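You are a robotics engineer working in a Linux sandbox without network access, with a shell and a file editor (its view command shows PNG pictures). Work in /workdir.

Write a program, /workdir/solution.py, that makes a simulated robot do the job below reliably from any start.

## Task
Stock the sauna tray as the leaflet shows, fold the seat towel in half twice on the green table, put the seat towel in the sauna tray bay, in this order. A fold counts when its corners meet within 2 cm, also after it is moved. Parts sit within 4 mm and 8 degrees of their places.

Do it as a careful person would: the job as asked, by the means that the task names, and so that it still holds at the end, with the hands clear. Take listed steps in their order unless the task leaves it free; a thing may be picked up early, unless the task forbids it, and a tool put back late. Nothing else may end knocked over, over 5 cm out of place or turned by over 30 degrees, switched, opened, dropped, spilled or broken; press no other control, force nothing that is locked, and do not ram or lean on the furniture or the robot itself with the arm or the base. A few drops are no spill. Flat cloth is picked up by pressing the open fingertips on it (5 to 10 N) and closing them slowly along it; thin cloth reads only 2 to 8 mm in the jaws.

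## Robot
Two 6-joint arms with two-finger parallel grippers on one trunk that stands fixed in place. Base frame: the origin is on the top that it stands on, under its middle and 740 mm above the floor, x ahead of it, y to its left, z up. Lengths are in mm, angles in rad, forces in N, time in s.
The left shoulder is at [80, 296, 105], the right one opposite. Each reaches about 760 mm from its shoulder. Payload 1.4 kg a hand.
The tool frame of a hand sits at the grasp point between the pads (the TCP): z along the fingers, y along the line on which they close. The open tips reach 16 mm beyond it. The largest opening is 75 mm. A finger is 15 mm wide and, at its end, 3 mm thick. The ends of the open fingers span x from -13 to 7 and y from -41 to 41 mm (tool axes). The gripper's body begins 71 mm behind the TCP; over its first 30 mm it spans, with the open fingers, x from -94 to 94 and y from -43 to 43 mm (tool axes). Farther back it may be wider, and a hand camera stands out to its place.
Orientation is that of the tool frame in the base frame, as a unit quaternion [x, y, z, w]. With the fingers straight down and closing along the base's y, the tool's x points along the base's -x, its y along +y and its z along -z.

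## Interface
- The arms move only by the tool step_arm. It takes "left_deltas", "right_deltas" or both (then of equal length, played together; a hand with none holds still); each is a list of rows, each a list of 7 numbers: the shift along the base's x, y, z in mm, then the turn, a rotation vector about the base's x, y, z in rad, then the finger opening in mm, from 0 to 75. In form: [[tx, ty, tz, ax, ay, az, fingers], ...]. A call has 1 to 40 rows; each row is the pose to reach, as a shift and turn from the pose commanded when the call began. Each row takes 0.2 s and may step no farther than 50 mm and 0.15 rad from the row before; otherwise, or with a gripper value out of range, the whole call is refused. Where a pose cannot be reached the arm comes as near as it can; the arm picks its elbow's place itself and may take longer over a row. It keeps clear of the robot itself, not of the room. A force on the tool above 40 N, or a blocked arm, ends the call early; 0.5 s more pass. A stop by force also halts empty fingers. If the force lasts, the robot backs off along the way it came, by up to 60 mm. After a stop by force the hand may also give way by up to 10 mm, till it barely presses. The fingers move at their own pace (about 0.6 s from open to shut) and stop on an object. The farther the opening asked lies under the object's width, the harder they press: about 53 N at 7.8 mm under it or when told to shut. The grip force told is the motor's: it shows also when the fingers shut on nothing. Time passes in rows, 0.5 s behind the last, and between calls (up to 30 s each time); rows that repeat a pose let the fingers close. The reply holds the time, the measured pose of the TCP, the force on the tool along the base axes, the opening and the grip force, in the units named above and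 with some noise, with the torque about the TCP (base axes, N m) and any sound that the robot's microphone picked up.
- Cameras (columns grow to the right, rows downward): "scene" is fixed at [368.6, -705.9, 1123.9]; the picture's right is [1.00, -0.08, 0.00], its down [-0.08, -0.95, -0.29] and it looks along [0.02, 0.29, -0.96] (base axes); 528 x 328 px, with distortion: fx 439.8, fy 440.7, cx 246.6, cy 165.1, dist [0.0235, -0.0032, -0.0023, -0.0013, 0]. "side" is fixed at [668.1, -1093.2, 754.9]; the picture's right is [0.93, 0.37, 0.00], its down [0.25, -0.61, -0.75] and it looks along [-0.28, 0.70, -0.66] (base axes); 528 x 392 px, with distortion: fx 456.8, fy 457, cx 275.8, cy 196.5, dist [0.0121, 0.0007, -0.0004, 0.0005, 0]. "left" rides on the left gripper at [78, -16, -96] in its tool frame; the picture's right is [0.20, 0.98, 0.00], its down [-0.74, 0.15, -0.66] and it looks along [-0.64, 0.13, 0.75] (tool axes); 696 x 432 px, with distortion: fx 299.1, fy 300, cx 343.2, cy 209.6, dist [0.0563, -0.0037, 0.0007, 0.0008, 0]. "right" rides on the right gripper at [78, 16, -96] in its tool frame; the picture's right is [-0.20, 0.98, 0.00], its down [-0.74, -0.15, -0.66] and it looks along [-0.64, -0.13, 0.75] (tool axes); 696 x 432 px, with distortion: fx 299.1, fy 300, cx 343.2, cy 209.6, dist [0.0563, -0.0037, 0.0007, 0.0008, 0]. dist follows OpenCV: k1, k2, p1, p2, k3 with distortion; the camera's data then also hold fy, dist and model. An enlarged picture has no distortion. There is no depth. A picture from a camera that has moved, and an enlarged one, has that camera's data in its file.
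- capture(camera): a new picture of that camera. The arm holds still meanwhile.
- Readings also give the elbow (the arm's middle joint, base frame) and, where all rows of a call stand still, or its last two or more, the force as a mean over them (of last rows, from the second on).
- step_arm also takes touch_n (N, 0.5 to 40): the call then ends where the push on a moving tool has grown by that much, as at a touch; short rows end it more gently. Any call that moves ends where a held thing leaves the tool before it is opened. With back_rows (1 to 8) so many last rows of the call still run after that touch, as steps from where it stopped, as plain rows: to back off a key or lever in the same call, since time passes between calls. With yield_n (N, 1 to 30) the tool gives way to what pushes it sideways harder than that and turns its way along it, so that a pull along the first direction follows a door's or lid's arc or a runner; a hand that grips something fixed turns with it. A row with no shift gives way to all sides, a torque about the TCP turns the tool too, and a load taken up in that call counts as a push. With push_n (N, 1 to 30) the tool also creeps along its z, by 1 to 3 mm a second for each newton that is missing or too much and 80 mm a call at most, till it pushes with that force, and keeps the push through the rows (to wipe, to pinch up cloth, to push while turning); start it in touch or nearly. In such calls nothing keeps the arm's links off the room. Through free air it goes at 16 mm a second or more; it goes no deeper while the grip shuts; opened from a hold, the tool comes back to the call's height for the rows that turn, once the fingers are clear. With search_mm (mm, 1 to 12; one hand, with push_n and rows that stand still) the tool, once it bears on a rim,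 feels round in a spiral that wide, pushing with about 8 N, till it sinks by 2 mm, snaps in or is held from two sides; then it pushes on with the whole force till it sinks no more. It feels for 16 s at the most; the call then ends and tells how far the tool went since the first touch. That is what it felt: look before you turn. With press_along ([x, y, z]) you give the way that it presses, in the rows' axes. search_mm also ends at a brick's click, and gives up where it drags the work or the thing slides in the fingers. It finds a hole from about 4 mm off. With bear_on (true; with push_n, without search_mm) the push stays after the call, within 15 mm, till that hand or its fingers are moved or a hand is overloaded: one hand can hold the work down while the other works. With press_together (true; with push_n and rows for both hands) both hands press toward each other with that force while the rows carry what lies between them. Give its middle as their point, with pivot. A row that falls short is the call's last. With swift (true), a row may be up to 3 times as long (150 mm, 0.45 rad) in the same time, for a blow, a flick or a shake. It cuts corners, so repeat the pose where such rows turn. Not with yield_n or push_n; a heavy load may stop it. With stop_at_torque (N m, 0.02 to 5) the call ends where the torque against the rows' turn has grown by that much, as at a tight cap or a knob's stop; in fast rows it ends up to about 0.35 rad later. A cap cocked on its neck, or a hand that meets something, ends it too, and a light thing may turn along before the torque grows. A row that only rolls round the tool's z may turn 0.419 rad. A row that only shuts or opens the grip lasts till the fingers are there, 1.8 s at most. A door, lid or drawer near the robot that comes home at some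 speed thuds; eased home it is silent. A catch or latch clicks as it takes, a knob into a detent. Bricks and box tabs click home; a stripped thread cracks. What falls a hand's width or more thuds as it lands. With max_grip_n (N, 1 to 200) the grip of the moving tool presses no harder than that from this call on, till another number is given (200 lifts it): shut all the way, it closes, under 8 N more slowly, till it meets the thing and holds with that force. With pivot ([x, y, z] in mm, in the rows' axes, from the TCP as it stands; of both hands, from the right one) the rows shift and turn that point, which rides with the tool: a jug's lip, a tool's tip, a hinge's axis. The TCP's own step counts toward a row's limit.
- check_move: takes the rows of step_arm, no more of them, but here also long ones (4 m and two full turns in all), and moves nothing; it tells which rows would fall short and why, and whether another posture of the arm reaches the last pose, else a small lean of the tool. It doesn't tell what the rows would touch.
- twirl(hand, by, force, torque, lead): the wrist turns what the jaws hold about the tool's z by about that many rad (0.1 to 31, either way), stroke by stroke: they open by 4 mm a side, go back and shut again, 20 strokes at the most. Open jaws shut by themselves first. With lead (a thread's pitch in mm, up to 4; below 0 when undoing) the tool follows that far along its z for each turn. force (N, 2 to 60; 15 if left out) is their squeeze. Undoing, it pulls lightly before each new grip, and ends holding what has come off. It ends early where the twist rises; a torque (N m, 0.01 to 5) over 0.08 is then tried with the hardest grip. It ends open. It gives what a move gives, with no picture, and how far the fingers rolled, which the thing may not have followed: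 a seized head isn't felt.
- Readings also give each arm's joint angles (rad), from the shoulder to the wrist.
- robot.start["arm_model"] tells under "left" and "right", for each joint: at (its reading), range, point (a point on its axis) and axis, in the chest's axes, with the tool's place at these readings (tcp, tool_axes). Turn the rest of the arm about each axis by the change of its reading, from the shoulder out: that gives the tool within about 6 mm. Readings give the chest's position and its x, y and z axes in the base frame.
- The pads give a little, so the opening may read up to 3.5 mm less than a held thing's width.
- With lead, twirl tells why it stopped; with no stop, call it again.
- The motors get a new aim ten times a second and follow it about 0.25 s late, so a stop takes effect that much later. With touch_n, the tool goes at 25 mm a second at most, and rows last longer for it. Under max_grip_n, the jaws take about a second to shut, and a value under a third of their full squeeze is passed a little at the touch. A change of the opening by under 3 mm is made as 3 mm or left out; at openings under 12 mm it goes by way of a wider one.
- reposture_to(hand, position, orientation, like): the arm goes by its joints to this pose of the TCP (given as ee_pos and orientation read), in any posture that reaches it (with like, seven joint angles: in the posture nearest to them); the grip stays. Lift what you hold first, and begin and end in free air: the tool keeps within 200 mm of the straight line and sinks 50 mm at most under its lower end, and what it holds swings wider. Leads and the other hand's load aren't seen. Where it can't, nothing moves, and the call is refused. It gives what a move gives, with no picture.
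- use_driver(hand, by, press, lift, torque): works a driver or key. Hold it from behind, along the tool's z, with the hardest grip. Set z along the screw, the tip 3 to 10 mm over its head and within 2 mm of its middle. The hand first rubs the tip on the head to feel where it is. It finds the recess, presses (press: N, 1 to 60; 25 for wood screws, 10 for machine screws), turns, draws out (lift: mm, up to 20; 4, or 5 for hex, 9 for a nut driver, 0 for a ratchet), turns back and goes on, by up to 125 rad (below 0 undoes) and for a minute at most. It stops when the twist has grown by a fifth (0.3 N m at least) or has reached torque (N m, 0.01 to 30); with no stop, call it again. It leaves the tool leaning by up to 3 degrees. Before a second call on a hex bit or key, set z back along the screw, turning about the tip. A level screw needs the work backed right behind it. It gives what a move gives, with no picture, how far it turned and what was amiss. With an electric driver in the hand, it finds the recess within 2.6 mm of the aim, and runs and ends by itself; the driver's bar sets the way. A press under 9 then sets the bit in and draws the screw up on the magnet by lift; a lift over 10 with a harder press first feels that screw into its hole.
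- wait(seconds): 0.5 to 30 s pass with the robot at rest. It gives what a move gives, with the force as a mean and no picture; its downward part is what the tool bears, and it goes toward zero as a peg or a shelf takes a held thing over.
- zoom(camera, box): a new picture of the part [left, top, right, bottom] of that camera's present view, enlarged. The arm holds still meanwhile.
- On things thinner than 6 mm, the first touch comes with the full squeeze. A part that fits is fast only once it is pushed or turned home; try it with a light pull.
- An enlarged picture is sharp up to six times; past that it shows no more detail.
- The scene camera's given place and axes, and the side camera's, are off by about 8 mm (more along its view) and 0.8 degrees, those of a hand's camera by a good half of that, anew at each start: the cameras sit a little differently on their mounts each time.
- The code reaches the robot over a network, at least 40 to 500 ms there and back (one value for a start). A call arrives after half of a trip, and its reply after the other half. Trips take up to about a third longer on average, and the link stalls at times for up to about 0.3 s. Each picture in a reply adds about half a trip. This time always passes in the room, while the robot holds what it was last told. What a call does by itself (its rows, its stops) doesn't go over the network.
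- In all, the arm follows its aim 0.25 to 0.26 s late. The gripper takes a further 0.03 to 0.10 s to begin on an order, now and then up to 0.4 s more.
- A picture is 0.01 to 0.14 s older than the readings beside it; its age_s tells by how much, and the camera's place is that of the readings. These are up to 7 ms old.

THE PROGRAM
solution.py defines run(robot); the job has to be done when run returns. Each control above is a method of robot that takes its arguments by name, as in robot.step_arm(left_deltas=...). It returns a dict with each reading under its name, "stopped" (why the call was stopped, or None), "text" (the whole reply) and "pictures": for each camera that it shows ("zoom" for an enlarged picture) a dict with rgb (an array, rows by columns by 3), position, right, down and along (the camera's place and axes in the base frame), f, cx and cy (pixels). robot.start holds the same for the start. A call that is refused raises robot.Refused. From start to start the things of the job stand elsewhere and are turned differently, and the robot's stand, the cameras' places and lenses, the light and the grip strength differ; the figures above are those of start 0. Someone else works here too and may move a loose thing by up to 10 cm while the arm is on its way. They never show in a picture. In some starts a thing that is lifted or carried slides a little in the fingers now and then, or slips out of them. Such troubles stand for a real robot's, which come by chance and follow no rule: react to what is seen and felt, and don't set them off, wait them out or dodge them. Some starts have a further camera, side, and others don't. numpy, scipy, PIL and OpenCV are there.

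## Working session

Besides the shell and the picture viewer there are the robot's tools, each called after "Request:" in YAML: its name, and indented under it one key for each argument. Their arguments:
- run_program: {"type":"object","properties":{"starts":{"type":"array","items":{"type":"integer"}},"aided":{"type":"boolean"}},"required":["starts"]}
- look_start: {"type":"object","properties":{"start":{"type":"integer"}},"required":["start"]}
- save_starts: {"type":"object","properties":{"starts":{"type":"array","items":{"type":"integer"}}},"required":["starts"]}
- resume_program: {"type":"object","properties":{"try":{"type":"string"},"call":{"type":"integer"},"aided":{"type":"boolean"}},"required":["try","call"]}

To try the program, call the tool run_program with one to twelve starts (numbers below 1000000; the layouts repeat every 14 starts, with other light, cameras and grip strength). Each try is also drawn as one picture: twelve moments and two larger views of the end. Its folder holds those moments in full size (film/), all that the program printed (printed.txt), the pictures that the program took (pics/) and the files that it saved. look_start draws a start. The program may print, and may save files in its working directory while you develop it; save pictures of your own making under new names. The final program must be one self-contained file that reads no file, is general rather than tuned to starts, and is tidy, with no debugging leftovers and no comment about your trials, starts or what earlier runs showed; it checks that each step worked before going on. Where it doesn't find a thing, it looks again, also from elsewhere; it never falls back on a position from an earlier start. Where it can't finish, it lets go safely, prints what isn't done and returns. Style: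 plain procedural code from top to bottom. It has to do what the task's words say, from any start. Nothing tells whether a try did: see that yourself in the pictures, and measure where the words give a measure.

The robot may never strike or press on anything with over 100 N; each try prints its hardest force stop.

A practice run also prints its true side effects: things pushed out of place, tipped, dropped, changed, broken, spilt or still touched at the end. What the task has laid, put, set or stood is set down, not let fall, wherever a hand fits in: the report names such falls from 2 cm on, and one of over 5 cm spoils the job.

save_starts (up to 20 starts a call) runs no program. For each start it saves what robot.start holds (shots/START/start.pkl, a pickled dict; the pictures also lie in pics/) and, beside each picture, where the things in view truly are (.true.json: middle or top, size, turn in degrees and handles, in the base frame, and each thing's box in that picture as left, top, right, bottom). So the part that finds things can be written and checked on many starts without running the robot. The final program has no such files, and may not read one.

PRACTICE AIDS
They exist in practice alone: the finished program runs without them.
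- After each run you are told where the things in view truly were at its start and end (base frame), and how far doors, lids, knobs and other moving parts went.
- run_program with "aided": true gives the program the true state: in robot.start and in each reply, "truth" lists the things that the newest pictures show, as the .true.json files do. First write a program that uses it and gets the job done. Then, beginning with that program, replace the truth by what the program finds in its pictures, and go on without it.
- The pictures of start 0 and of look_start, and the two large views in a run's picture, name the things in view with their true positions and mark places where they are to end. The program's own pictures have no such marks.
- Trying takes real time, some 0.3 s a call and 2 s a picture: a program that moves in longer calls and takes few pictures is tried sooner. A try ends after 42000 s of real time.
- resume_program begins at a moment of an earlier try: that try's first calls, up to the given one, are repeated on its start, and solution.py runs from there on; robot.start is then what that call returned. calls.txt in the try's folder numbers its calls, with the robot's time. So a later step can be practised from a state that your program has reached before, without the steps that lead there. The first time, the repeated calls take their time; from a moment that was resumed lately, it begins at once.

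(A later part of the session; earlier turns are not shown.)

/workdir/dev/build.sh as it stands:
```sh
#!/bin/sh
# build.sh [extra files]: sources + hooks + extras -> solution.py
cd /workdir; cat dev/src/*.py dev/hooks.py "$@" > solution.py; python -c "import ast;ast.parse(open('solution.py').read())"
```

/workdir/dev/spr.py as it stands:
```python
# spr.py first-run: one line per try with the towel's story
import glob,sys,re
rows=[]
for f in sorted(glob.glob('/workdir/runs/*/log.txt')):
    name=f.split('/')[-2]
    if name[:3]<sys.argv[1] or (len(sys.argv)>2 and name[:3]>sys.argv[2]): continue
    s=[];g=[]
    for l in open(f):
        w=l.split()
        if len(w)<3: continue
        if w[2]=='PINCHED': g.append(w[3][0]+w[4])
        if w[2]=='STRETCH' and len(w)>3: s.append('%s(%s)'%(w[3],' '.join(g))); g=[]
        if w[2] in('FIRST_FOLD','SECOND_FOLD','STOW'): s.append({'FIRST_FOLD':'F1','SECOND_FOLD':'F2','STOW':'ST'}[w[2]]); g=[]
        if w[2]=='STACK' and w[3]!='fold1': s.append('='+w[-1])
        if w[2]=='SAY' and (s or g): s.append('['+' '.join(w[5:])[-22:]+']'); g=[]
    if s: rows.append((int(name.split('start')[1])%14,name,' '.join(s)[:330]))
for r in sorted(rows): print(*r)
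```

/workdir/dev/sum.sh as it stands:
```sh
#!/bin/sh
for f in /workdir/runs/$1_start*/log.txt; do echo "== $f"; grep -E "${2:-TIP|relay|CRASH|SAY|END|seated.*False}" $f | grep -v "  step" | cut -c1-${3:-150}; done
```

```bash
cd /workdir && awk '$1>=758 && $1<=783' runs/082_start173/log.txt | cut -c1-200; ls runs/082_start173/film; cat dev/lay.py
```

```text
758 t1271   step r 3 d 2.3 5.2 1.6 at 252 -216 29 F 0 -1 8 gap 3.5 52.9 {'max_grip_n': 200} 
758 t1271 PINCHED right 3.5 -0.1 3.0 0.6 yaw -28 lean 14
759 t1271 TOOK right [2] -1 -1 9 gap 3.5
759 t1271 LAY_OUT
760 t1277   step l 20 d -32.2 12.4 154.9 at 306 -14 169 F 1 -0 -0 gap 3.5 53.4  
760 t1277   step r 20 d -13.0 3.8 147.5 at 238 -214 174 F 0 0 1 gap 3.5 52.9  
761 t1282   step l 20 d -87.8 18.2 194.5 at 221 4 365 F -0 0 -2 gap 3.5 52.7  
761 t1282   step r 20 d -11.3 9.1 200.9 at 227 -205 374 F 0 -0 -1 gap 3.5 53.1  
762 t1284   step l 4 d -19.8 1.6 37.5 at 199 7 402 F 0 1 -2 gap 3.5 52.9  
762 t1284   step r 4 d -2.0 3.4 42.0 at 225 -202 416 F -0 0 -2 gap 3.5 53.2  
762 t1284 STRETCH
763 t1286   step l 9 d -2.1 13.5 0.5 at 198 19 403 F 0 -0 1 gap 3.5 53.4  
763 t1286   step r 9 d 3.9 -13.9 -2.9 at 228 -214 413 F 0 -1 -2 gap 3.5 53.6  
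764 t1288   step l 6 d -2.9 13.0 -1.0 at 196 33 403 F -1 0 -2 gap 3.5 53.0  
764 t1288   step r 6 d 4.0 -14.1 0.4 at 232 -229 413 F -1 0 -0 gap 3.5 53.1  
765 t1290   step l 5 d -4.2 13.6 -0.7 at 190 46 402 F 0 0 0 gap 3.5 53.3  
765 t1290   step r 5 d 3.6 -13.3 0.4 at 236 -242 414 F -1 0 0 gap 3.5 53.6  
766 t1292   step l 5 d -2.0 14.0 0.8 at 188 57 404 F 1 -1 1 gap 3.5 53.1  
766 t1292   step r 5 d 2.8 -13.5 -1.1 at 240 -250 414 F 0 1 -2 gap 3.5 53.7  
767 t1295   step l 7 d -2.2 12.2 -1.5 at 190 63 409 F 2 -6 -0 gap 3.5 52.9  
767 t1295   step r 7 d 1.9 -15.7 -0.9 at 242 -256 413 F -0 4 1 gap 3.5 53.2  
768 t1296   step l 3 d 2.0 -18.6 -6.3 at 189 53 395 F 0 0 -2 gap 3.5 52.9  
768 t1296   step r 3 d -6.9 16.2 0.6 at 235 -253 413 F -1 1 -1 gap 3.5 53.2  
768 t1296 STRETCH 304
769 t1301   step l 20 d 186.2 38.2 -225.1 at 377 88 172 F 1 -2 1 gap 3.5 53.1  
769 t1301   step r 20 d 200.1 40.7 -241.7 at 437 -212 174 F -2 1 -1 gap 3.5 52.6  
770 t1305   step l 12 d 22.8 6.3 -138.6 at 399 92 33 F -1 -1 1 gap 3.5 53.5  
770 t1305   step r 12 d 24.5 2.9 -135.3 at 455 -210 39 F -4 0 4 gap 3.5 53.1  
771 t1305 GRIP right [2] -6 4 8 gap 3.5
771 t1305 LET_DOWN
772 t1307   step l 4 d 14.7 13.1 3.1 at 411 110 35 F -0 1 -0 gap 43.7 0.1  
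772 t1307   step r 4 d 19.2 -6.7 3.7 at 477 -219 40 F -3 1 0 gap 43.7 1.0  
773 t1309   step l 5 d -2.0 0.0 64.8 at 411 111 99 F 1 -1 1 gap 43.7 0.1  
773 t1309   step r 5 d -4.9 -3.6 66.7 at 475 -224 105 F -0 1 -1 gap 43.7 0.0  
774 t1313   step l 11 d -244.7 89.5 186.5 at 166 199 286 F -1 0 0 gap 43.7 0.0  
775 t1318   step r 20 d -288.7 -443.6 133.5 at 186 -667 240 F 1 2 -1 gap 43.7 0.0  
776 t1322   step r 15 d -354.0 110.9 90.9 at -169 -555 330 F -0 0 0 gap 43.7 0.0  
778 t1322  outline s778 488 TRUE 317 -85 3 | 446 -120 8 | 481 -217 47 | 414 95 3 open 0.35
778 t1322  corner 355 92 square 90 runs [ 84 150] true#3 err -59.2 -3.3 2.0
778 t1322  corner 366 -255 square 94 runs [120  66] true#2 err -115.2 -38.5 -42.0
779 t1328   step r 20 d 534.1 144.7 5.9 at 365 -412 338 F -2 -0 -2 gap 13.7 0.1  
780 t1332   step r 14 d -149.3 391.9 11.1 at 218 -18 349 F 0 1 1 gap 13.7 0.0  
782 t1338   step r 20 d 36.0 -548.4 -16.1 at 253 -567 333 F -1 0 -2 gap 13.7 0.1  
783 t1341   step r 14 d -421.0 11.7 -2.3 at -169 -554 328 F -0 -0 0 gap 13.7 0.0  
783 t1341  outline s778 r781 487 TRUE 317 -85 3 | 446 -120 8 | 481 -217 47 | 414 95 3 open 0.35
783 t1341  corner 354 89 square 90 runs [ 78 134] true#3 err -59.5 -5.6 2.0
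783 t1341  corner 369 -252 square 102 runs [150  58] true#2 err -112.5 -34.9 -42.0
783 t1341  corner 354 89 square 90 runs [ 78 134] true#3 err -59.5 -5.6 2.0
783 t1341  corner 329 -89 square 99 runs [70 64] true#0 err 12.0 -3.7 2.0
783 t1341  corner 368 -252 square 100 runs [142  64] true#2 err -113.0 -35.4 -42.0
783 t1341  corner 424 99 square 109 runs [50 74] true#3 err 10.5 4.1 2.0
783 t1341  corner 423 -266 BLUNT 123 runs [60 80] true#2 err -58.3 -49.0 -42.0
783 t1341  corner 507 -209 BLUNT 51 runs [60 12] true#2 err 26.3 7.9 -42.0
783 t1341 CHOSE {'left': '354 89', 'right': '368 -252'}
783 t1341 TAKE_TIP left
00_0s.png
01_96s.png
02_236s.png
03_415s.png
04_550s.png
05_714s.png
06_967s.png
07_1178s.png
08_1392s.png
09_1614s.png
10_1900s.png
11_2159s.png
# lay.py count RUN...: the towel from above before each choice, in the base frame, with true corners (numbered) and chosen pinches
exec(open('/workdir/dev/load.py').read())
ims=[];labs=[]; N=int(sys.argv[1])
def top(v,o=(540,330),s=0.55):
    M=v.lens@(inv(v.pose)@np.array([[0,-1/s,0,o[0]],[-1/s,0,0,o[1]],[0,0,-1,6],[0,0,0,1]]))[:3,[0,1,3]]
    return cv2.warpPerspective(v.im,M,(int(700*s),int(520*s)),flags=cv2.WARP_INVERSE_MAP|cv2.INTER_LINEAR),lambda p:(int((o[1]-p[1])*s),int((o[0]-p[0])*s))
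for name in sys.argv[2:]:
    name,_,skip=name.partition(':'); R=Replay(name); log=open(R.folder+'/log.txt').read().split('\n'); rows=[]
    for i,l in enumerate(log):
        w=l.split()
        if ' outline s' in l: n=int(w[3][1:])
        if 'CHOSE' in l: rows.append([n,eval(l.split('CHOSE')[1]),''])
        if 'FIRST_FOLD' in l: rows.append([n,{},'F1'])
        if 'STRETCH ' in l and rows: rows[-1][2]+=' '+w[-1]
    rows=rows[int(skip or 0):][:N]
    for n,ch,lab in rows:
        v=R.view(n); v.im=np.ascontiguousarray(pic(R.reply(n))['rgb'][:,:,::-1]); im,px=top(v)
        for k,c in enumerate(R.truth(n).get('seat towel',{}).get('own_corners',[])): cv2.circle(im,px(c),2,(0,0,255),-1); cv2.putText(im,str(k),px(c),0,0.5,(0,0,255),2)
        for h,p in ch.items(): cv2.circle(im,px([float(x) for x in p.split()]),9,(255,255,0) if h=='left' else (0,255,255),2)
        ims.append(im); labs.append('%s %d%s'%(name[9:],n,lab))
    for _ in range(N-len(rows)): ims.append(0*ims[-1]); labs.append('')
mont(ims,N,1700//N if N>4 else 385,'/workdir/tmp/m.png',labs)
```

View /workdir/runs/082_start173/film.png

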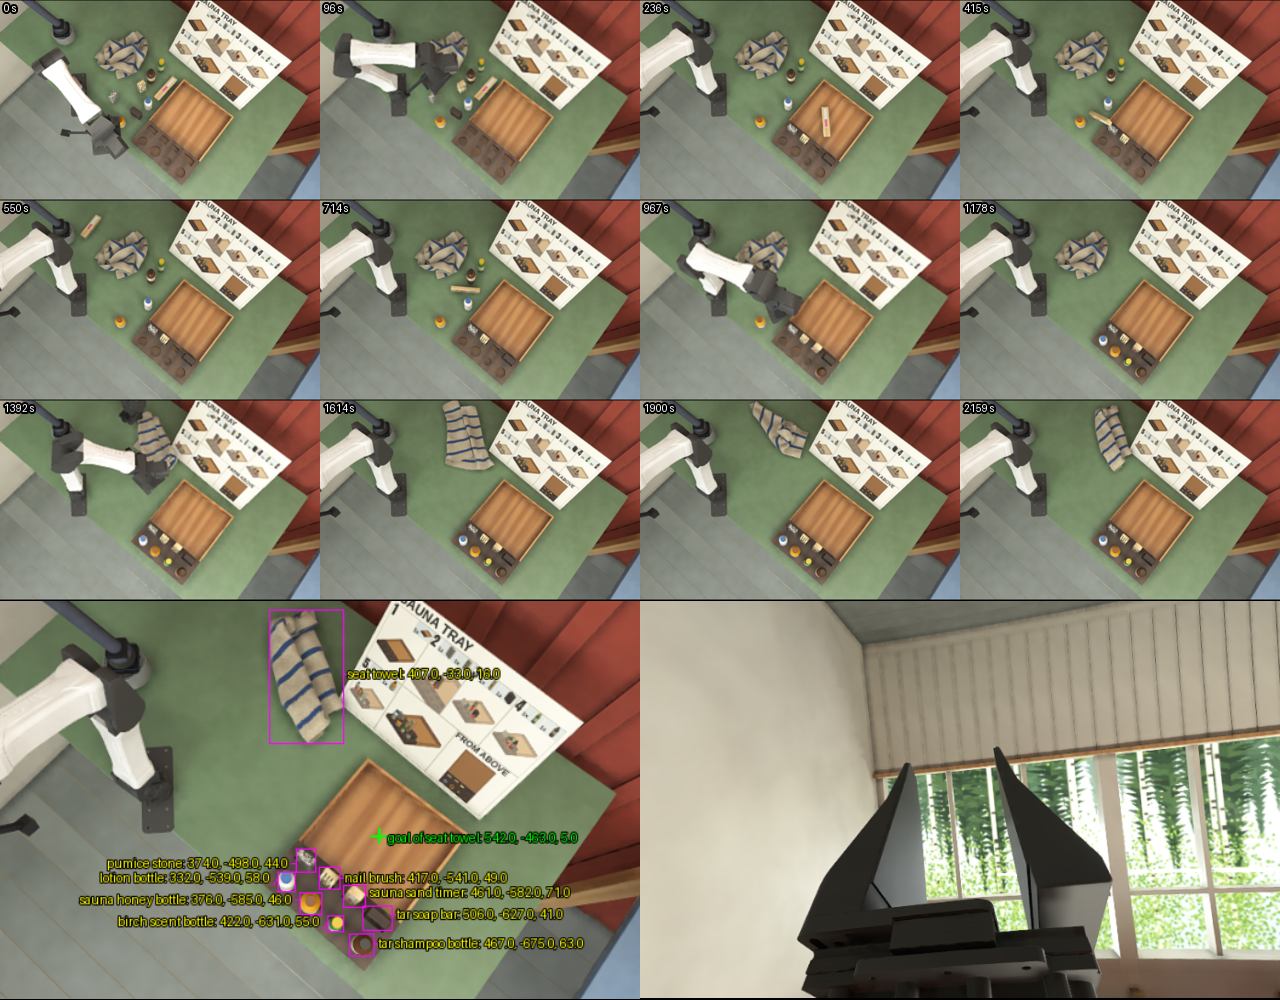

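```bash
cd /workdir && python dev/spr.py 060 081 | cut -c1-260
```

```text
0 061_start112 [t reach along its way.] [the arms would meet.] 486(l4.2 r5.0) [s not laid in the bay.]
0 065_start112 [the arms would meet.] [the arms would meet.] [the arms would meet.] [the arms would meet.] [the arms would meet.] [the arms would meet.] [the arms would meet.] [el would not lie flat.] [the arms would meet.] [ell short of its goal.] [ell short 
0 066_start140 311(l3.7 r4.0) 296(l2.5 r3.1) F1 F2 =30 ST [ed out of the fingers.] =29 ST =26 [towel lies in its bay.]
0 077_start168 290(l6.7 r4.2) 276(l2.6 r3.1) F1 [rners do not lie flat.] 293() 295(l2.5 r2.8) F1 F2 =21 ST =25 [towel lies in its bay.]
1 061_start113 [gers missed the towel.] [gers missed the towel.] [s not laid in the bay.]
1 066_start141 304(l2.9 r2.6) F1 [the arms would meet.] 282() 295(l2.6 r2.6) F1 [the arms would meet.] 285() 279(l3.1 r2.4) F1 [the arms would meet.] 283() 278(l3.1 r2.6) 279(l2.4 r3.7) 272(l3.5 r2.6) F1 292(l2.4 r2.6) [s not laid in the bay.]
2 060_start2 319(l4.1 r2.7) F1 [right arm at its goal.] F1 [the fold is not even.] [the arms would meet.] 288(l3.0 r6.2) [om to pinch the towel.] [the arms would meet.]
2 066_start142 309(l2.9 r2.7) F1 [the arms would meet.] 287() 315(l0.0 l4.6 r3.4) 392(l2.2 r0.0 r0.1 r2.2) 378(l3.6 r3.9) 313(l4.8 r3.9) 386(l2.5 r5.7) 292(l2.5 r2.4) 398(l2.5 r3.4) [el would not lie flat.] 366(l2.2 r2.7) 280(l2.4 r4.2) 301(l2.8 r4.1) 298(l2.5
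2 077_start156 307(l2.9 r2.6) F1 F2 =24 ST =26 [towel lies in its bay.]
4 061_start116 [the arms would meet.] [ell short of its goal.] 274(l2.3 r3.1) F1 F2 [the fold is not even.] 252(l7.0 r5.9) [s not laid in the bay.]
4 065_start116 315(l2.7 r4.3) F1 F2 [the fold is not even.] [ell short of its goal.] 166() [o longer where it was.] [om to pinch the towel.] [the arms would meet.] [o longer where it was.] 357(l3.5 r2.7) 349(l3.1 r3.9) [el would not lie flat.] 352(l2.7 r3.1) 4
5 077_start159 320(l3.1 r2.3) F1 F2 =35 ST =40 [towel lies in its bay.]
6 065_start118 326(l3.4 r3.2) [wel is not to be seen.] [wel is not to be seen.] [wel is not to be seen.] [s not laid in the bay.]
6 066_start132 316(l3.4 r2.4) F1 [the arms would meet.] 293() 292(l3.0 r2.6) F1 [the arms would meet.] 290() 288(l3.0 r2.4) F1 [the arms would meet.] 293() 506(l2.8 r0.0 r2.8) 419(l2.6 r7.6) 487(l2.4 r0.0 r2.4) 290(l3.8 r3.6) F1 293(l2.4 r2.8) [s not laid in t
6 070_start146 313(l2.8 r2.6) F1 F2 =27 ST =21 [towel lies in its bay.]
7 066_start133 313(l2.5 r2.5) F1 [the arms would meet.] 291() 295(l2.5 r2.5) F1 [the arms would meet.] 291() 296(l2.9 r2.5) F1 [the arms would meet.] 291() [o longer where it was.] 337(l2.5 r2.5) [ed out of the fingers.] 316(l4.3 r4.0) 375(l3.6 r1.8) 419(l4.7 
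7 070_start147 310(l2.3 r2.6) F1 F2 =52 ST =51 [towel lies in its bay.]
7 071_start147 F2
7 073_start147 F2 =49 =22 =22
7 075_start147 F2 =50 =21 =21 =21
8 066_start134 310(l2.9 r2.5) F1 [the arms would meet.] 291() 291(l2.9 r2.7) 298(l2.5 r2.9) F1 F2 [the fold is not even.] 245(l4.6 r0.0 r2.3) 268(l4.0 r2.9) 295(l3.4 r4.2) 338(l4.2 r4.8) 298(l6.9 r3.8) 284(l2.7 r4.2) 504(l2.5 r4.2) [el would not lie flat.] 312
9 065_start121 [ell short of its goal.] [the arms would meet.] [ell short of its goal.] [ell short of its goal.] [ell short of its goal.] [s not laid in the bay.]
9 066_start135 [o longer where it was.] 324(l2.3 r2.6) F1 [the arms would meet.] 286() 295(l2.9 r2.6) F1 [the arms would meet.] 289() 291(l3.2 r2.6) F1 [the arms would meet.] 285() 221(l3.2 r5.5) 433(l3.2 r4.3) [ell short of its goal.] 406() 510(l2.6 r3.2) 434
9 070_start149 [o longer where it was.] 330(l2.8 r2.6) 274(l2.6 r3.6) F1 F2 =22 ST =20 [towel lies in its bay.]
9 077_start163 298(l0.0 l2.8 r2.8) F1 [the arms would meet.] 282() 286(l3.0 r2.8) F1 [the arms would meet.] 277() 294(l3.2 r2.6) F1 [the arms would meet.] 286() [o longer where it was.] 334(l3.6 r4.0) 315(l2.6 r2.8) F1 F2 [s not laid in the bay.]
9 081_start149 317(l3.8 r2.8)
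10 061_start122 [the arms would meet.] [om to pinch the towel.] [om to pinch the towel.] [s not laid in the bay.]
10 065_start122 311(l4.2 r2.5) F1 F2 [arm to move the towel.] F2 =17 ST =13 [towel lies in its bay.]
10 066_start136 305(l2.8 r2.8) F1 [the arms would meet.] 286() 297(l2.6 r2.6) F1 [the arms would meet.] 283() 221(l2.9 r5.0) 285(l2.6 r3.0) F1 F2 =28 ST =22 [towel lies in its bay.]
10 067_start136 =15 =56
10 068_start136 =19 =25
10 069_start136 =11
10 070_start150 307(l2.9 r2.5) F1 F2
11 061_start123 [the arms would meet.] [the arms would meet.] [wel is not to be seen.] [s not laid in the bay.]
11 065_start123 319(l4.6 r3.9) F1 F2 =15 ST =15 [towel lies in its bay.]
11 066_start137 320(l2.9 r2.9) F1 [the arms would meet.] 292() 296(l2.9 r2.6) F1 [the arms would meet.] 290() 280(l3.3 r2.6) F1 [the arms would meet.] 291() 279(l3.5 r2.6) F1 292(l2.4 r2.6) [s not laid in the bay.]
11 070_start151 313(l2.6 r2.9) F1 F2 =30 ST =23 [e squarely in the bay.] [wel is not to be seen.] [wel is not to be seen.] [s not laid in the bay.]
11 074_start151 F2 =57 =20 =20
11 076_start151 F2 =56 =16 =18 =18
11 077_start165 [d thing left the tool.] 324(l5.0 r2.9) 368(l8.5 r2.5) 365(l2.5 r2.5) 324(l6.3 r2.7) 389(l0.0 l2.9 r2.5) 301(l5.4 r5.8) [el would not lie flat.] 468(l4.9 r4.3) 338(l4.3 r0.0 r3.1) 238(l3.8 r2.7) 294(l2.5 r2.9) F1 F2 =21 ST =19 [towel lies in it
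11 079_start165 310(l5.0 r2.9)
12 066_start138 303(l0.0 l6.8 r2.6) 266(l2.9 r2.9) 295(l2.9 r2.5) F1 [the arms would meet.] 293() 293(l2.9 r2.5) F1 [the arms would meet.] 286() 294(l2.9 r2.6) F1 [the arms would meet.] 287() 285(l2.9 r2.9) 268(l4.2 r4.3) 445(l2.2 r2.9) 330(l4.5 r8.1) 299(l4.4
12 070_start152 318(l0.0 l6.5 r2.7) 426(l4.6 r3.0) 353(l4.2 r3.4) 251(l2.7 r2.7) 485(l2.7 r3.4) [arm to move the towel.] 399(l3.4 r2.7) [el would not lie flat.] 269(l4.2 r3.0)
13 066_start139 317(l2.6 r2.7) F1 [the arms would meet.] 292() 291(l3.1 r2.6) F1 [the arms would meet.] 290() 315(l2.6 r3.7) 297(l3.1 r3.7) 287(l4.1 r4.1) 444(l3.4 r2.6) 298(l4.2 r0.0 r4.1) 316(l2.6 r7.0) 507(l3.6 r2.6) [el would not lie flat.] 343(l2.6 r4.2) 
13 070_start153 302(l2.8 r2.4) F1 F2 =15 ST =18 [towel lies in its bay.]
```

```bash
cd /workdir && sh dev/build.sh dev/xlib.py && cd dev && python names.py; cat t127.py; grep -n "LOWER\|prepat\|PLEAT" -A6 hooks.py | head -70
```

```text
unused ['run'] twice ['i'] lines 2587
exec(open('/workdir/dev/t123.py').read().split("src=open")[0])
rng=np.random.default_rng(0)
for d in sorted(glob.glob('/workdir/runs/07[07]*/rec.pkl')):
    if d[23:26] not in ('145','147','148','149','152','153','159','163'): continue
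    j=pickle.loads(list(pickle.load(open(d,'rb'))['states'].values())[-1]); job.fixtures.update({k:j['fixtures'][k] for k in ('wall','leaflet')})
    t=time.time(); place_frames(job); t=time.time()-t; out=[]
    for dx,dy,da in ((0,0,0),(14,14,0),(-14,-14,0),(14,-14,0),(-14,14,0),(0,0,0.06),(0,0,-0.06)):
        B=job.bench@shift(dx+170,dy,0)@turn(2,da)@shift(-170,0,0); edge=rect(B,343,192,2); edge[:,:3]+=B[:3,1]*96
        job.reading=keep; job.room=job.pair=99
        for h in SIDE: job.arms[h].opening=44
        try: second_fold(job,corners_of(edge,B,-1),corners_of(edge,B,1)); out.append('%3.0f/%3.0f'%(job.room,distance(np.c_[edge[:,:3],0*edge[:,0]],[job.fixtures['leaflet']])))
        except Trouble as e: out.append(''.join(w[:2] for w in str(e).split()[:6]))
    print(d[23:26],'%.1fs'%t,to_vector(job.bench)[[0,1,5]],to_vector(job.desk)[[0,1,5]],' | '.join(out))
```

```bash
cd /workdir/dev && cat t123.py | head -60; grep -n "lower_corner\|def _stack\|pat\b" xlib.py hooks.py; cat xlib.py | head -120
```

```text
exec(open('/workdir/dev/dry.py').read())
R=Replay('077_start163'); job=R.job(801); dry(job,False); job.dry_gap=5; keep=job.reading
def nearby_tip(job,hand,tip,layers): return tip
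def travel(job,hand,goal,opening=None,load=None): play(job,{hand:goal[None]},None if opening is None else {hand:opening})
src=open('/workdir/dev/src/95_folding.py').read()
cases=[(135,-141,-0.35),(143,-151,-0.31),(155,-122,-0.29),(132,-115,-0.38),(120,-130,-0.42),(113,-150,-0.42),(127,-95,-0.44),(150,-90,-0.35),(150,-155,-0.45),(115,-110,-0.3)]
def test(label,*subs):
    s=src
    for a,b in subs: assert a in s,a; s=s.replace(a,b)
    exec(s,globals()); out=[]
    for x,y,yaw in cases:
        B=shift(x,y,0)@turn(2,yaw); edge=rect(B,343,192,2); edge[:,:3]+=B[:3,1]*96
        job.reading=keep; job.room=job.pair=99
        for h in SIDE: job.arms[h].opening=44
        try: second_fold(job,corners_of(edge,B,-1),corners_of(edge,B,1)); out.append('%3.0f/%3.0f'%(job.room,job.pair))
        except Trouble as t: out.append(''.join(w[:2] for w in str(t).split()[:6]))
    print(label,' | '.join(out))
A,B='0.1, 0.47)','[0.47, 0.55, 0.6]'
test('old',(A,'0.1, 0.33)'),(B,'[0.35, 0.55, 0.6]'))
test('a  ',(A,'0.1, 0.45)'),(B,'[0.35, 0.55, 0.6]'))
test('b  ',(A,'0.25, 0.5)'),(B,'[0.5, 0.55, 0.6]'),('[0.1, 0.6, 1]','[0.35, 0.65, 1]'))
test('c  ',(A,'0.2, 0.47)'),(B,'[0.45, 0.55, 0.6]'),('[0.1, 0.6, 1]','[0.25, 0.6, 1]'))
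xlib.py:58:def _before_pat(job,hand): _zoom(job,hand); _report(job,'prepat',job.tray)
xlib.py:59:_wrap('pat',before=_before_pat)
xlib.py:60:_wrap('lower_corner',lambda r,job,e:_log('LOWER',_f(r[:2,3],0)))


def _zoom(job,hand): look(job,hand,tool_now(job,hand)[:3,3]+grid([-55,55],[-55,55],[-25,10]))
def _aided(): return 'seat towel' in _D.truth
def _near(job,h,label):
    _zoom(job,h); t=_D.fresh.get('seat towel')
    if t:
        c=apply(inv(tool_now(job,h)),np.array(t['own_corners'])); i=np.where(norm(c,axis=1)<70)[0]
        _log(label,h,i,' | '.join(_f(x,0) for x in c[i]),'gap',gap(job,h))
def _grips(job,*a):
    if holds_cloth(job,'right'): _near(job,'right','GRIP')
_wrap('let_down',before=_grips)
_wrap('pinch',lambda r,job,p:_near(job,p.hand,'TOOK'))
def _report(job,label,frame):
    t=_D.fresh.get('seat towel')
    if not t: return
    C=np.array(t['own_corners']); c=(C-C.mean(0))@frame[:3,:3]; c[:,2]=C[:,2]; c=c[np.argsort(c[:,2])]
    if label=='fold1':
        c=c[np.argsort(c[:,0])]; _log('STACK',label,'top-bottom near',_f((c[1]-c[0])*np.sign(c[1,2]-c[0,2]),0),'far',_f((c[3]-c[2])*np.sign(c[3,2]-c[2,2]),0))
    else: _log('STACK',label,' | '.join(_f(x,0) for x in c),'max %.0f'%norm(c[:,None,:2]-c[:,:2],axis=2).max())
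def _after_inspect(r,job):
    layers=2*job.folds
    near,far=r; _log('SIDES',_f([norm(far[h].point-near[h].point) for h in SIDE]+[span(near),span(far)],0)); _report(job,'fold%d'%(layers//2),job.bench)
    if layers==4: _peek(job,at=(390,-100,0),size=130)
_wrap('inspect_fold',_after_inspect)
def _after_stow(job,*a): _peek(job,at=(540,-460,0),size=180); _report(job,'bay',job.tray)
_wrap('check_bay',before=_after_stow)
_wrap('choose_pinches',lambda r,job,e:_log('CHOSE',{p.hand:_f(p.tip.point[:2],0) for p in r}))
_wrap('nearby_tip',lambda r,*a:(_log('CLOSER'),_after_corner(r,None)))
_wrap('stretch',lambda r,job:_log('STRETCH %.0f'%(2*r)))

_persist=persist
def persist(job,step,tries): return _persist(job,step,min(tries,4))

def _auto(robot):
    """Find the try and call that this run resumes."""
    import glob,os
    for d in sorted(glob.glob('/workdir/runs/*/rec.pkl'))[::-1]:
        name=d.split('/')[-2]
        if name[:3]<'066': break
        if not any(abs(float(l.split()[1][1:])-robot.start['t'])<40 and ' '.join('%.0f'%v for v in robot.start['right_ee_pos'])[:3] in l for l in open(d[:-7]+'log.txt') if ' step ' in l): continue
        rec=_pk.load(open(d,'rb'))
        if rec['calls'][0][0]=='old': continue
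        best=min(((sum(norm(np.subtract(c[2][k],robot.start[k])) for k in ('left_ee_pos','right_ee_pos','t')),i+1) for i,c in enumerate(rec['calls']) if 'left_ee_pos' in c[2]))
        if best[0]<4:
            del rec; _print('resuming',name,best); return _resume(robot,name,best[1])
    raise SystemError('no match')

class _Cap(BaseException): pass
def _cap(*a,**k):
    if len(_D.calls)>_D.cap and not _D.capped: _D.capped=True; raise SystemError('call cap')
_D.cap=1100; _D.capped=False
_wrap('towel_outlines',before=_cap)

def _next():
    k=int(open('/workdir/tmp/k').read()); open('/workdir/tmp/k','w').write(str(k+1)); return k

def _before_pat(job,hand): _zoom(job,hand); _report(job,'prepat',job.tray)
_wrap('pat',before=_before_pat)
_wrap('lower_corner',lambda r,job,e:_log('LOWER',_f(r[:2,3],0)))
_wrap('feel_pleat',lambda r,job,p,d:_log('PLEAT',p.hand,'%.1f'%r))
```

```bash
cd /workdir/dev && grep -n "SETBACKS =" src/*.py; sed -i 's/^def nearby_tip(job,hand,tip,layers): return tip/&\ndef lower_corner(job,end): return end/' t123.py && timeout 500 python t127.py
```

```text
src/40_arms.py:10:SETBACKS = (Trouble, ValueError, LookupError, cv2.error)
145 0.2s [136.  -96.   -0.3] [ 150.  -120.     0.2]   6/ 11 |   7/ -1 |   6/ 25 |  -2/ -2 |   4/ 25 |  16/ 15 |   1/  6
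147 0.2s [ 144.  -112.    -0.4] [ 150.  -120.     0.2]  16/ 30 |  13/ 16 |   9/ 43 |  10/ 16 |  20/ 43 |  12/ 34 |  20/ 25
148 0.2s [ 128.   -104.     -0.45] [ 140.  -120.     0.2]  17/ 36 |  19/ 22 |   4/ 50 |  10/ 22 |   5/ 50 |  14/ 40 |  20/ 31
149 0.2s [ 136.  -104.    -0.4] [ 150.  -120.     0.2]  18/ 38 |   5/ 24 |  10/ 52 |  13/ 24 |  10/ 52 |  13/ 41 |  22/ 34
152 0.2s [136.  -88.   -0.4] [ 150.  -120.     0.2]  18/ 32 |  22/ 18 |   6/ 46 |  17/ 18 |   9/ 46 |  16/ 37 |  20/ 26
153 0.2s [ 144.  -104.    -0.4] [ 150.  -120.     0.2]  18/142 |  25/128 |  16/156 |  16/128 |  18/156 |  15/145 |  24/138
159 0.2s [136.  -96.   -0.3] [ 150.  -120.     0.2]   5/ 16 |   8/  3 |   6/ 30 |   1/  3 |   4/ 30 |  16/ 21 |   2/ 11
163 0.2s [ 136.  -104.    -0.4] [ 150.  -120.     0.2]  18/ 39 |  20/ 25 |  10/ 53 |  13/ 25 |  10/ 53 |  15/ 43 |  18/ 34
```

Request:
run_program:
  starts: [174,176,178,179,182,183,184]
  aided: true

```text
start 174: the program ran to its end; ended at 995 s after 600 calls; force stops 0; side effects: none; picture: runs/083_start174/film.png
truly, at the start (base frame, mm): tar shampoo bottle middle [371.0, -255.0, 57.0], turned -62.0 degrees; lotion bottle middle [395.0, -372.0, 52.0], turned 45.0 degrees; birch scent bottle middle [248.0, -354.0, 49.0], turned -20.0 degrees; sauna honey bottle middle [198.0, -441.0, 40.0], turned 47.0 degrees; tar soap bar middle [298.0, -384.0, 35.0], turned 28.0 degrees; sauna sand timer middle [476.0, -253.0, 9.0], turned -35.0 degrees; nail brush middle [330.0, -333.0, 43.0], turned -30.0 degrees; pumice stone middle [159.0, -283.0, 38.0], turned -147.0 degrees; seat towel middle [230.0, -108.0, 20.0], its own corners [[192.0, -101.0, 3.0], [103.0, -118.0, 4.0], [221.0, -235.0, 4.0], [339.0, 27.0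, 3.0]], 32% lying open; green table top [375.0, -191.0, 0.0], turned -45.0 degrees; sauna tray bay top [541.0, -463.0, 5.0], turned -45.0 degrees; sauna tray middle [502.0, -502.0, 15.0], turned -45.0 degrees; leaflet middle [778.0, -270.0, 133.0], turned -44.0 degrees
truly, at the end (base frame, mm): tar shampoo bottle middle [465.0, -675.0, 63.0], turned -108.0 degrees; lotion bottle middle [332.0, -538.0, 58.0], turned 14.0 degrees; birch scent bottle middle [421.0, -631.0, 55.0], turned 105.0 degrees; sauna honey bottle middle [378.0, -584.0, 46.0], turned -57.0 degrees; tar soap bar middle [504.0, -629.0, 41.0], turned -45.0 degrees; sauna sand timer middle [459.0, -580.0, 71.0], turned -45.0 degrees; nail brush middle [418.0, -542.0, 49.0], turned -45.0 degrees; pumice stone middle [372.0, -497.0, 44.0], turned -45.0 degrees; seat towel middle [539.0, -458.0, 18.0], its own corners [[524.0, -581.0, 20.0], [530.0, -587.0, 12.0], [519.0, -577.0, 9.0], [520.0, -573.0, 28.0]], 26% lying open; green table top [375.0, -191.0, 0.0], turned -45.0 degrees; sauna tray bay top [541.0, -463.0, 5.0], turned -45.0 degrees
Trying again: the sand timer slipped in the fingers.
Trying again: the birch bottle is no longer where it was.
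Trying again: the birch bottle is no longer where it was.
The tray is stocked, and the folded towel lies in its bay.
600 t995 END cpu 132 rss 556 8

start 176: the program ran to its end; ended at 2113 s after 1120 calls; force stops 0; side effects: none; picture: runs/083_start176/film.png
truly, at the start (base frame, mm): tar shampoo bottle middle [317.0, -431.0, 57.0], turned 14.0 degrees; lotion bottle middle [381.0, -381.0, 52.0], turned -130.0 degrees; birch scent bottle middle [232.0, -488.0, 49.0], turned -176.0 degrees; sauna honey bottle middle [282.0, -367.0, 40.0], turned -59.0 degrees; tar soap bar middle [173.0, -437.0, 35.0], turned 120.0 degrees; sauna sand timer middle [458.0, -277.0, 9.0], turned -51.0 degrees; nail brush middle [403.0, -198.0, 43.0], turned -158.0 degrees; pumice stone middle [154.0, -278.0, 38.0], turned 53.0 degrees; seat towel middle [223.0, -124.0, 20.0], its own corners [[189.0, -124.0, 3.0], [96.0, -152.0, 8.0], [230.0, -249.0, 3.0], [311.0, 32.0, 3.0]], 31% lying open; green table top [375.0, -191.0, 0.0], turned -45.0 degrees; sauna tray bay top [541.0, -463.0, 5.0], turned -45.0 degrees; sauna tray middle [502.0, -502.0, 15.0], turned -45.0 degrees; leaflet middle [717.0, -275.0, 133.0], turned -43.0 degrees
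truly, at the end (base frame, mm): tar shampoo bottle middle [467.0, -674.0, 63.0], turned -1.0 degrees; lotion bottle middle [332.0, -538.0, 58.0], turned -163.0 degrees; birch scent bottle middle [421.0, -631.0, 55.0], turned -114.0 degrees; sauna honey bottle middle [377.0, -586.0, 46.0], turned -119.0 degrees; tar soap bar middle [506.0, -627.0, 41.0], turned -45.0 degrees; sauna sand timer middle [459.0, -581.0, 71.0], turned -45.0 degrees; nail brush middle [418.0, -542.0, 49.0], turned -45.0 degrees; pumice stone middle [374.0, -496.0, 44.0], turned 134.0 degrees; seat towel middle [404.0, -76.0, 18.0], its own corners [[495.0, -208.0, 3.0], [428.0, -69.0, 2.0], [289.0, 68.0, 3.0], [493.0, 34.0, 3.0]], 28% lying open; green table top [375.0, -191.0, 0.0], turned -45.0 degrees; sauna tray bay top [541.0, -463.0, 5.0], turned -45.0 degrees
Trying again: the nail brush has slid in the fingers.
Trying again: the birch bottle has slid in the fingers.
Trying again: the towel's lower corners do not lie flat.
Trying again: the towel's lower corners do not lie flat.
Trying again: the towel's lower corners do not lie flat.
Trying again: the towel is no longer where it was.
Trying again: the towel is no longer where it was.
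Trying again: the towel is no longer where it was.
Trying again: the right arm fell short of its goal.
Stopped because the towel would not lie flat. Not done: the towel is not folded twice; the towel is not laid in the bay.
1120 t2113 END cpu 129 rss 486 8

start 178: the program ran to its end; ended at 809 s after 477 calls; force stops 0; side effects: none; picture: runs/083_start178/film.png
truly, at the start (base frame, mm): tar shampoo bottle middle [376.0, -264.0, 57.0], turned 66.0 degrees; lotion bottle middle [357.0, -399.0, 52.0], turned -63.0 degrees; birch scent bottle middle [216.0, -346.0, 49.0], turned -41.0 degrees; sauna honey bottle middle [273.0, -443.0, 40.0], turned 39.0 degrees; tar soap bar middle [231.0, -405.0, 35.0], turned 30.0 degrees; sauna sand timer middle [463.0, -269.0, 9.0], turned -42.0 degrees; nail brush middle [391.0, -353.0, 43.0], turned 93.0 degrees; pumice stone middle [172.0, -389.0, 38.0], turned 58.0 degrees; seat towel middle [230.0, -118.0, 22.0], its own corners [[203.0, -99.0, 3.0], [110.0, -88.0, 5.0], [171.0, -218.0, 5.0], [370.0, -20.0, 3.0]], 29% lying open; green table top [375.0, -191.0, 0.0], turned -45.0 degrees; sauna tray bay top [541.0, -463.0, 5.0], turned -45.0 degrees; sauna tray middle [502.0, -502.0, 15.0], turned -45.0 degrees
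truly, at the end (base frame, mm): tar shampoo bottle middle [466.0, -675.0, 63.0], turned 35.0 degrees; lotion bottle middle [331.0, -538.0, 58.0], turned -94.0 degrees; birch scent bottle middle [421.0, -631.0, 55.0], turned 19.0 degrees; sauna honey bottle middle [375.0, -584.0, 46.0], turned 54.0 degrees; tar soap bar middle [506.0, -628.0, 41.0], turned -45.0 degrees; sauna sand timer middle [459.0, -581.0, 71.0], turned -45.0 degrees; nail brush middle [418.0, -540.0, 49.0], turned -45.0 degrees; pumice stone middle [372.0, -496.0, 44.0], turned 135.0 degrees; seat towel middle [537.0, -455.0, 18.0], its own corners [[535.0, -580.0, 20.0], [531.0, -582.0, 13.0], [522.0, -576.0, 9.0], [526.0, -573.0, 32.0]], 27% lying open; green table top [375.0, -191.0, 0.0], turned -45.0 degrees; sauna tray bay top [541.0, -463.0, 5.0], turned -45.0 degrees
The tray is stocked, and the folded towel lies in its bay.
477 t809 END cpu 81 rss 423 8

start 179: the program ran to its end; ended at 1080 s after 622 calls; force stops 0; side effects: none; picture: runs/083_start179/film.png
truly, at the start (base frame, mm): tar shampoo bottle middle [280.0, -460.0, 57.0], turned -133.0 degrees; lotion bottle middle [419.0, -204.0, 52.0], turned -52.0 degrees; birch scent bottle middle [304.0, -328.0, 49.0], turned 95.0 degrees; sauna honey bottle middle [175.0, -342.0, 40.0], turned 51.0 degrees; tar soap bar middle [350.0, -264.0, 35.0], turned -135.0 degrees; sauna sand timer middle [374.0, -346.0, 9.0], turned -49.0 degrees; nail brush middle [199.0, -427.0, 43.0], turned -88.0 degrees; pumice stone middle [234.0, -389.0, 38.0], turned -64.0 degrees; seat towel middle [276.0, -142.0, 21.0], its own corners [[243.0, -131.0, 3.0], [152.0, -144.0, 4.0], [249.0, -253.0, 4.0], [352.0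, -19.0, 3.0]], 28% lying open; green table top [375.0, -191.0, 0.0], turned -45.0 degrees; sauna tray bay top [541.0, -463.0, 5.0], turned -45.0 degrees; sauna tray middle [502.0, -502.0, 15.0], turned -45.0 degrees
truly, at the end (base frame, mm): tar shampoo bottle middle [466.0, -675.0, 63.0], turned -148.0 degrees; lotion bottle middle [331.0, -538.0, 58.0], turned -71.0 degrees; birch scent bottle middle [421.0, -629.0, 55.0], turned -56.0 degrees; sauna honey bottle middle [377.0, -584.0, 46.0], turned -38.0 degrees; tar soap bar middle [505.0, -629.0, 41.0], turned 135.0 degrees; sauna sand timer middle [460.0, -582.0, 71.0], turned 135.0 degrees; nail brush middle [417.0, -541.0, 49.0], turned -45.0 degrees; pumice stone middle [374.0, -496.0, 44.0], turned -45.0 degrees; seat towel middle [540.0, -446.0, 18.0], its own corners [[531.0, -570.0, 20.0], [534.0, -574.0, 14.0], [526.0, -565.0, 9.0], [525.0, -563.0, 29.0]], 26% lying open; green table top [375.0, -191.0, 0.0], turned -45.0 degrees; sauna tray bay top [541.0, -463.0, 5.0], turned -45.0 degrees
Trying again: the sand timer has slid in the fingers.
The tray is stocked, and the folded towel lies in its bay.
622 t1079 END cpu 129 rss 601 8

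start 182: the program ran to its end; ended at 319 s after 222 calls; force stops 0; side effects: st timer is still touched; picture: runs/083_start182/film.png
truly, at the start (base frame, mm): tar shampoo bottle middle [446.0, -172.0, 57.0], turned 150.0 degrees; lotion bottle middle [362.0, -381.0, 52.0], turned -80.0 degrees; birch scent bottle middle [277.0, -473.0, 49.0], turned 8.0 degrees; sauna honey bottle middle [161.0, -324.0, 40.0], turned -136.0 degrees; tar soap bar middle [194.0, -393.0, 35.0], turned -39.0 degrees; sauna sand timer middle [464.0, -266.0, 9.0], turned -49.0 degrees; nail brush middle [276.0, -357.0, 43.0], turned 11.0 degrees; pumice stone middle [342.0, -276.0, 38.0], turned -110.0 degrees; seat towel middle [214.0, -137.0, 21.0], its own corners [[191.0, -116.0, 3.0], [102.0, -80.0, 6.0], [129.0, -212.0, 8.0], [345.0, -72.0, 3.0]], 27% lying open; green table top [375.0, -191.0, 0.0], turned -45.0 degrees; sauna tray bay top [541.0, -463.0, 5.0], turned -45.0 degrees; sauna tray middle [502.0, -502.0, 15.0], turned -45.0 degrees
truly, at the end (base frame, mm): tar shampoo bottle middle [446.0, -172.0, 57.0], turned 150.0 degrees; lotion bottle middle [362.0, -381.0, 52.0], turned -80.0 degrees; birch scent bottle middle [277.0, -473.0, 49.0], turned 8.0 degrees; sauna honey bottle middle [161.0, -324.0, 40.0], turned -136.0 degrees; tar soap bar middle [505.0, -629.0, 41.0], turned -45.0 degrees; sauna sand timer middle [521.0, -226.0, 168.0], turned 13.0 degrees; nail brush middle [418.0, -539.0, 49.0], turned -46.0 degrees; pumice stone middle [373.0, -497.0, 44.0], turned 135.0 degrees; seat towel middle [214.0, -137.0, 21.0], its own corners [[191.0, -116.0, 3.0], [102.0, -80.0, 6.0], [129.0, -212.0, 8.0], [345.0, -72.0, 3.0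]], 27% lying open; green table top [375.0, -191.0, 0.0], turned -45.0 degrees; sauna tray bay top [541.0, -463.0, 5.0], turned -45.0 degrees; leaflet middle [765.0, -281.0, 133.0], turned -47.0 degrees; sauna tray middle [502.0, -502.0, 15.0], turned -45.0 degrees
Trying again: the sand timer slipped in the fingers.
Trying again: the right hand can't reach along its way.
Trying again: the right hand can't reach along its way.
Trying again: the right hand can't reach along its way.
Trying again: the right hand can't reach along its way.
Stopped because the right hand can't reach along its way. Not done: the sand timer is not stocked; the tar bottle is not stocked; the birch bottle is not stocked; the honey bottle is not stocked; the lotion bottle is not stocked; the towel is not folded twice; the towel is not laid in the bay.
222 t319 END cpu 70 rss 439 3

start 183: the program ran to its end; ended at 924 s after 529 calls; force stops 0; side effects: none; picture: runs/083_start183/film.png
truly, at the start (base frame, mm): tar shampoo bottle middle [466.0, -176.0, 57.0], turned 115.0 degrees; lotion bottle middle [417.0, -241.0, 52.0], turned -8.0 degrees; birch scent bottle middle [280.0, -426.0, 49.0], turned 175.0 degrees; sauna honey bottle middle [140.0, -359.0, 40.0], turned -57.0 degrees; tar soap bar middle [357.0, -401.0, 35.0], turned -115.0 degrees; sauna sand timer middle [437.0, -313.0, 9.0], turned -37.0 degrees; nail brush middle [351.0, -314.0, 43.0], turned 159.0 degrees; pumice stone middle [233.0, -380.0, 38.0], turned -74.0 degrees; seat towel middle [233.0, -166.0, 21.0], its own corners [[197.0, -155.0, 3.0], [108.0, -168.0, 4.0], [208.0, -282.0, 5.0], [326.0, -29.0, 3.0]], 29% lying open; green table top [375.0, -191.0, 0.0], turned -45.0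 degrees; sauna tray bay top [541.0, -463.0, 5.0], turned -45.0 degrees; sauna tray middle [502.0, -502.0, 15.0], turned -45.0 degrees
truly, at the end (base frame, mm): tar shampoo bottle middle [468.0, -674.0, 63.0], turned 54.0 degrees; lotion bottle middle [331.0, -539.0, 58.0], turned -68.0 degrees; birch scent bottle middle [421.0, -631.0, 55.0], turned -154.0 degrees; sauna honey bottle middle [376.0, -584.0, 46.0], turned 174.0 degrees; tar soap bar middle [506.0, -627.0, 41.0], turned 135.0 degrees; sauna sand timer middle [460.0, -582.0, 71.0], turned -45.0 degrees; nail brush middle [419.0, -540.0, 49.0], turned -45.0 degrees; pumice stone middle [373.0, -495.0, 44.0], turned -46.0 degrees; seat towel middle [533.0, -457.0, 17.0], its own corners [[530.0, -582.0, 19.0], [533.0, -587.0, 12.0], [524.0, -580.0, 9.0], [515.0, -571.0, 27.0]], 27% lying open; green table top [375.0, -191.0, 0.0], turned -45.0 degrees; sauna tray bay top [541.0, -463.0, 5.0], turned -45.0 degrees
Trying again: the honey bottle is no longer where it was.
The tray is stocked, and the folded towel lies in its bay.
529 t924 END cpu 88 rss 449 8

start 184: the program ran to its end; ended at 1049 s after 540 calls; force stops 0; side effects: none; picture: runs/083_start184/film.png
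truly, at the start (base frame, mm): tar shampoo bottle middle [453.0, -198.0, 57.0], turned -25.0 degrees; lotion bottle middle [154.0, -330.0, 52.0], turned 131.0 degrees; birch scent bottle middle [250.0, -316.0, 49.0], turned -47.0 degrees; sauna honey bottle middle [179.0, -428.0, 40.0], turned -138.0 degrees; tar soap bar middle [300.0, -375.0, 35.0], turned 103.0 degrees; sauna sand timer middle [482.0, -267.0, 9.0], turned -44.0 degrees; nail brush middle [354.0, -253.0, 43.0], turned -136.0 degrees; pumice stone middle [242.0, -461.0, 38.0], turned 78.0 degrees; seat towel middle [217.0, -139.0, 21.0], its own corners [[182.0, -137.0, 3.0], [99.0, -172.0, 3.0], [236.0, -263.0, 3.0], [270.0, 8.0, 3.0]], 29% lying open; green table top [375.0, -191.0, 0.0], turned -45.0 degrees; sauna tray bay top [541.0, -463.0, 5.0], turned -45.0 degrees; sauna tray middle [502.0, -502.0, 15.0], turned -45.0 degrees
truly, at the end (base frame, mm): tar shampoo bottle middle [466.0, -675.0, 63.0], turned -70.0 degrees; lotion bottle middle [331.0, -538.0, 58.0], turned 39.0 degrees; birch scent bottle middle [421.0, -629.0, 55.0], turned 147.0 degrees; sauna honey bottle middle [376.0, -585.0, 46.0], turned 117.0 degrees; tar soap bar middle [506.0, -627.0, 41.0], turned 135.0 degrees; sauna sand timer middle [460.0, -582.0, 71.0], turned -45.0 degrees; nail brush middle [417.0, -541.0, 49.0], turned -46.0 degrees; pumice stone middle [373.0, -496.0, 44.0], turned 135.0 degrees; seat towel middle [546.0, -462.0, 18.0], its own corners [[525.0, -584.0, 20.0], [520.0, -590.0, 13.0], [510.0, -579.0, 9.0], [512.0, -571.0, 29.0]], 27% lying open; green table top [375.0, -191.0, 0.0], turned -45.0 degrees; sauna tray bay top [541.0, -463.0, 5.0], turned -45.0 degrees
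Trying again: the nail brush has slid in the fingers.
Trying again: the soap has slid in the fingers.
The tray is stocked, and the folded towel lies in its bay.
540 t1048 END cpu 88 rss 468 8
```

```bash
cd /workdir; cp -r dev/src dev/src_083; python dev/spr.py 083 | cut -c1-400; sh dev/sum.sh 083 "STACK|SIDES" 130
```

```text
1 083_start183 310(l3.0 r2.6) F1 F2 =17 ST =24 =24 [towel lies in its bay.]
2 083_start184 311(l3.0 r2.5) F1 F2 =20 ST =21 =21 [towel lies in its bay.]
6 083_start174 320(l2.8 r2.7) F1 F2 =16 ST =18 =17 [towel lies in its bay.]
8 083_start176 310(l3.0 r2.5) F1 [rners do not lie flat.] 279() 280(l2.8 r2.8) F1 [rners do not lie flat.] 282() 294(l3.0 r2.5) F1 [rners do not lie flat.] 281() [o longer where it was.] [o longer where it was.] [o longer where it was.] 203(l7.1 r4.4) 463(l3.5 r2.3) 463(l2.5 r6.9) [ell short of its goal.] 467() 243(l3.9 r3.5) [s not laid in th
10 083_start178 309(l2.8 r2.4) F1 F2 =16 ST =15 =14 [towel lies in its bay.]
11 083_start179 311(l3.0 r2.6) F1 F2 =17 ST =16 =14 [towel lies in its bay.]
== /workdir/runs/083_start174/log.txt
526 t864 SIDES 340 346 200 188
526 t864 STACK fold1 top-bottom near 17 3 11 far 14 5 3
570 t943 SIDES 169 177 199 186
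570 t943 STACK fold2 -4 -2 3 | 10 3 6 | -0 -3 14 | -6 2 25 max 16
591 t979 STACK prepat -4 -1 9 | 10 -0 12 | 1 -1 20 | -7 2 29 max 18
599 t995 STACK bay -5 -1 9 | 10 -1 12 | 2 -1 20 | -7 2 28 max 17
== /workdir/runs/083_start176/log.txt
== /workdir/runs/083_start178/log.txt
400 t672 SIDES 338 343 199 192
400 t672 STACK fold1 top-bottom near 13 7 13 far 11 5 4
443 t752 SIDES 170 173 200 194
443 t752 STACK fold2 -5 -7 3 | 4 0 6 | 5 5 13 | -4 2 29 max 16
466 t791 STACK prepat -6 -4 9 | 5 -1 13 | 7 4 20 | -5 1 32 max 15
476 t809 STACK bay -6 -3 9 | 5 -1 13 | 6 3 20 | -5 2 32 max 14
== /workdir/runs/083_start179/log.txt
541 t925 SIDES 339 347 201 195
541 t925 STACK fold1 top-bottom near 14 6 7 far 13 3 4
589 t1017 SIDES 160 179 196 198
589 t1017 STACK fold2 -3 -0 3 | 8 3 7 | 3 -1 13 | -8 -1 27 max 17
611 t1060 STACK prepat -4 -0 9 | 8 -0 14 | 3 1 21 | -7 -0 31 max 16
621 t1079 STACK bay -4 -0 9 | 8 -1 14 | 3 0 20 | -6 1 29 max 14
== /workdir/runs/083_start182/log.txt
== /workdir/runs/083_start183/log.txt
452 t781 SIDES 335 343 200 190
452 t781 STACK fold1 top-bottom near 14 1 5 far 12 5 2
495 t864 SIDES 169 179 202 185
495 t864 STACK fold2 -3 -1 3 | 9 4 4 | 2 -0 14 | -8 -2 25 max 17
518 t905 STACK prepat -2 -1 9 | 10 1 12 | 5 1 20 | -14 -1 28 max 24
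528 t924 STACK bay -1 -1 9 | 10 0 12 | 5 2 19 | -14 -1 27 max 24
== /workdir/runs/083_start184/log.txt
462 t889 SIDES 338 342 200 186
462 t889 STACK fold1 top-bottom near 17 2 8 far 13 7 3
507 t982 SIDES 170 178 204 178
507 t982 STACK fold2 -3 -4 3 | 9 5 7 | 2 1 14 | -9 -2 26 max 20
530 t1029 STACK prepat -6 -3 9 | 9 -3 13 | 8 3 20 | -11 2 29 max 21
539 t1048 STACK bay -6 -3 9 | 9 -4 13 | 8 4 20 | -10 4 29 max 21
```

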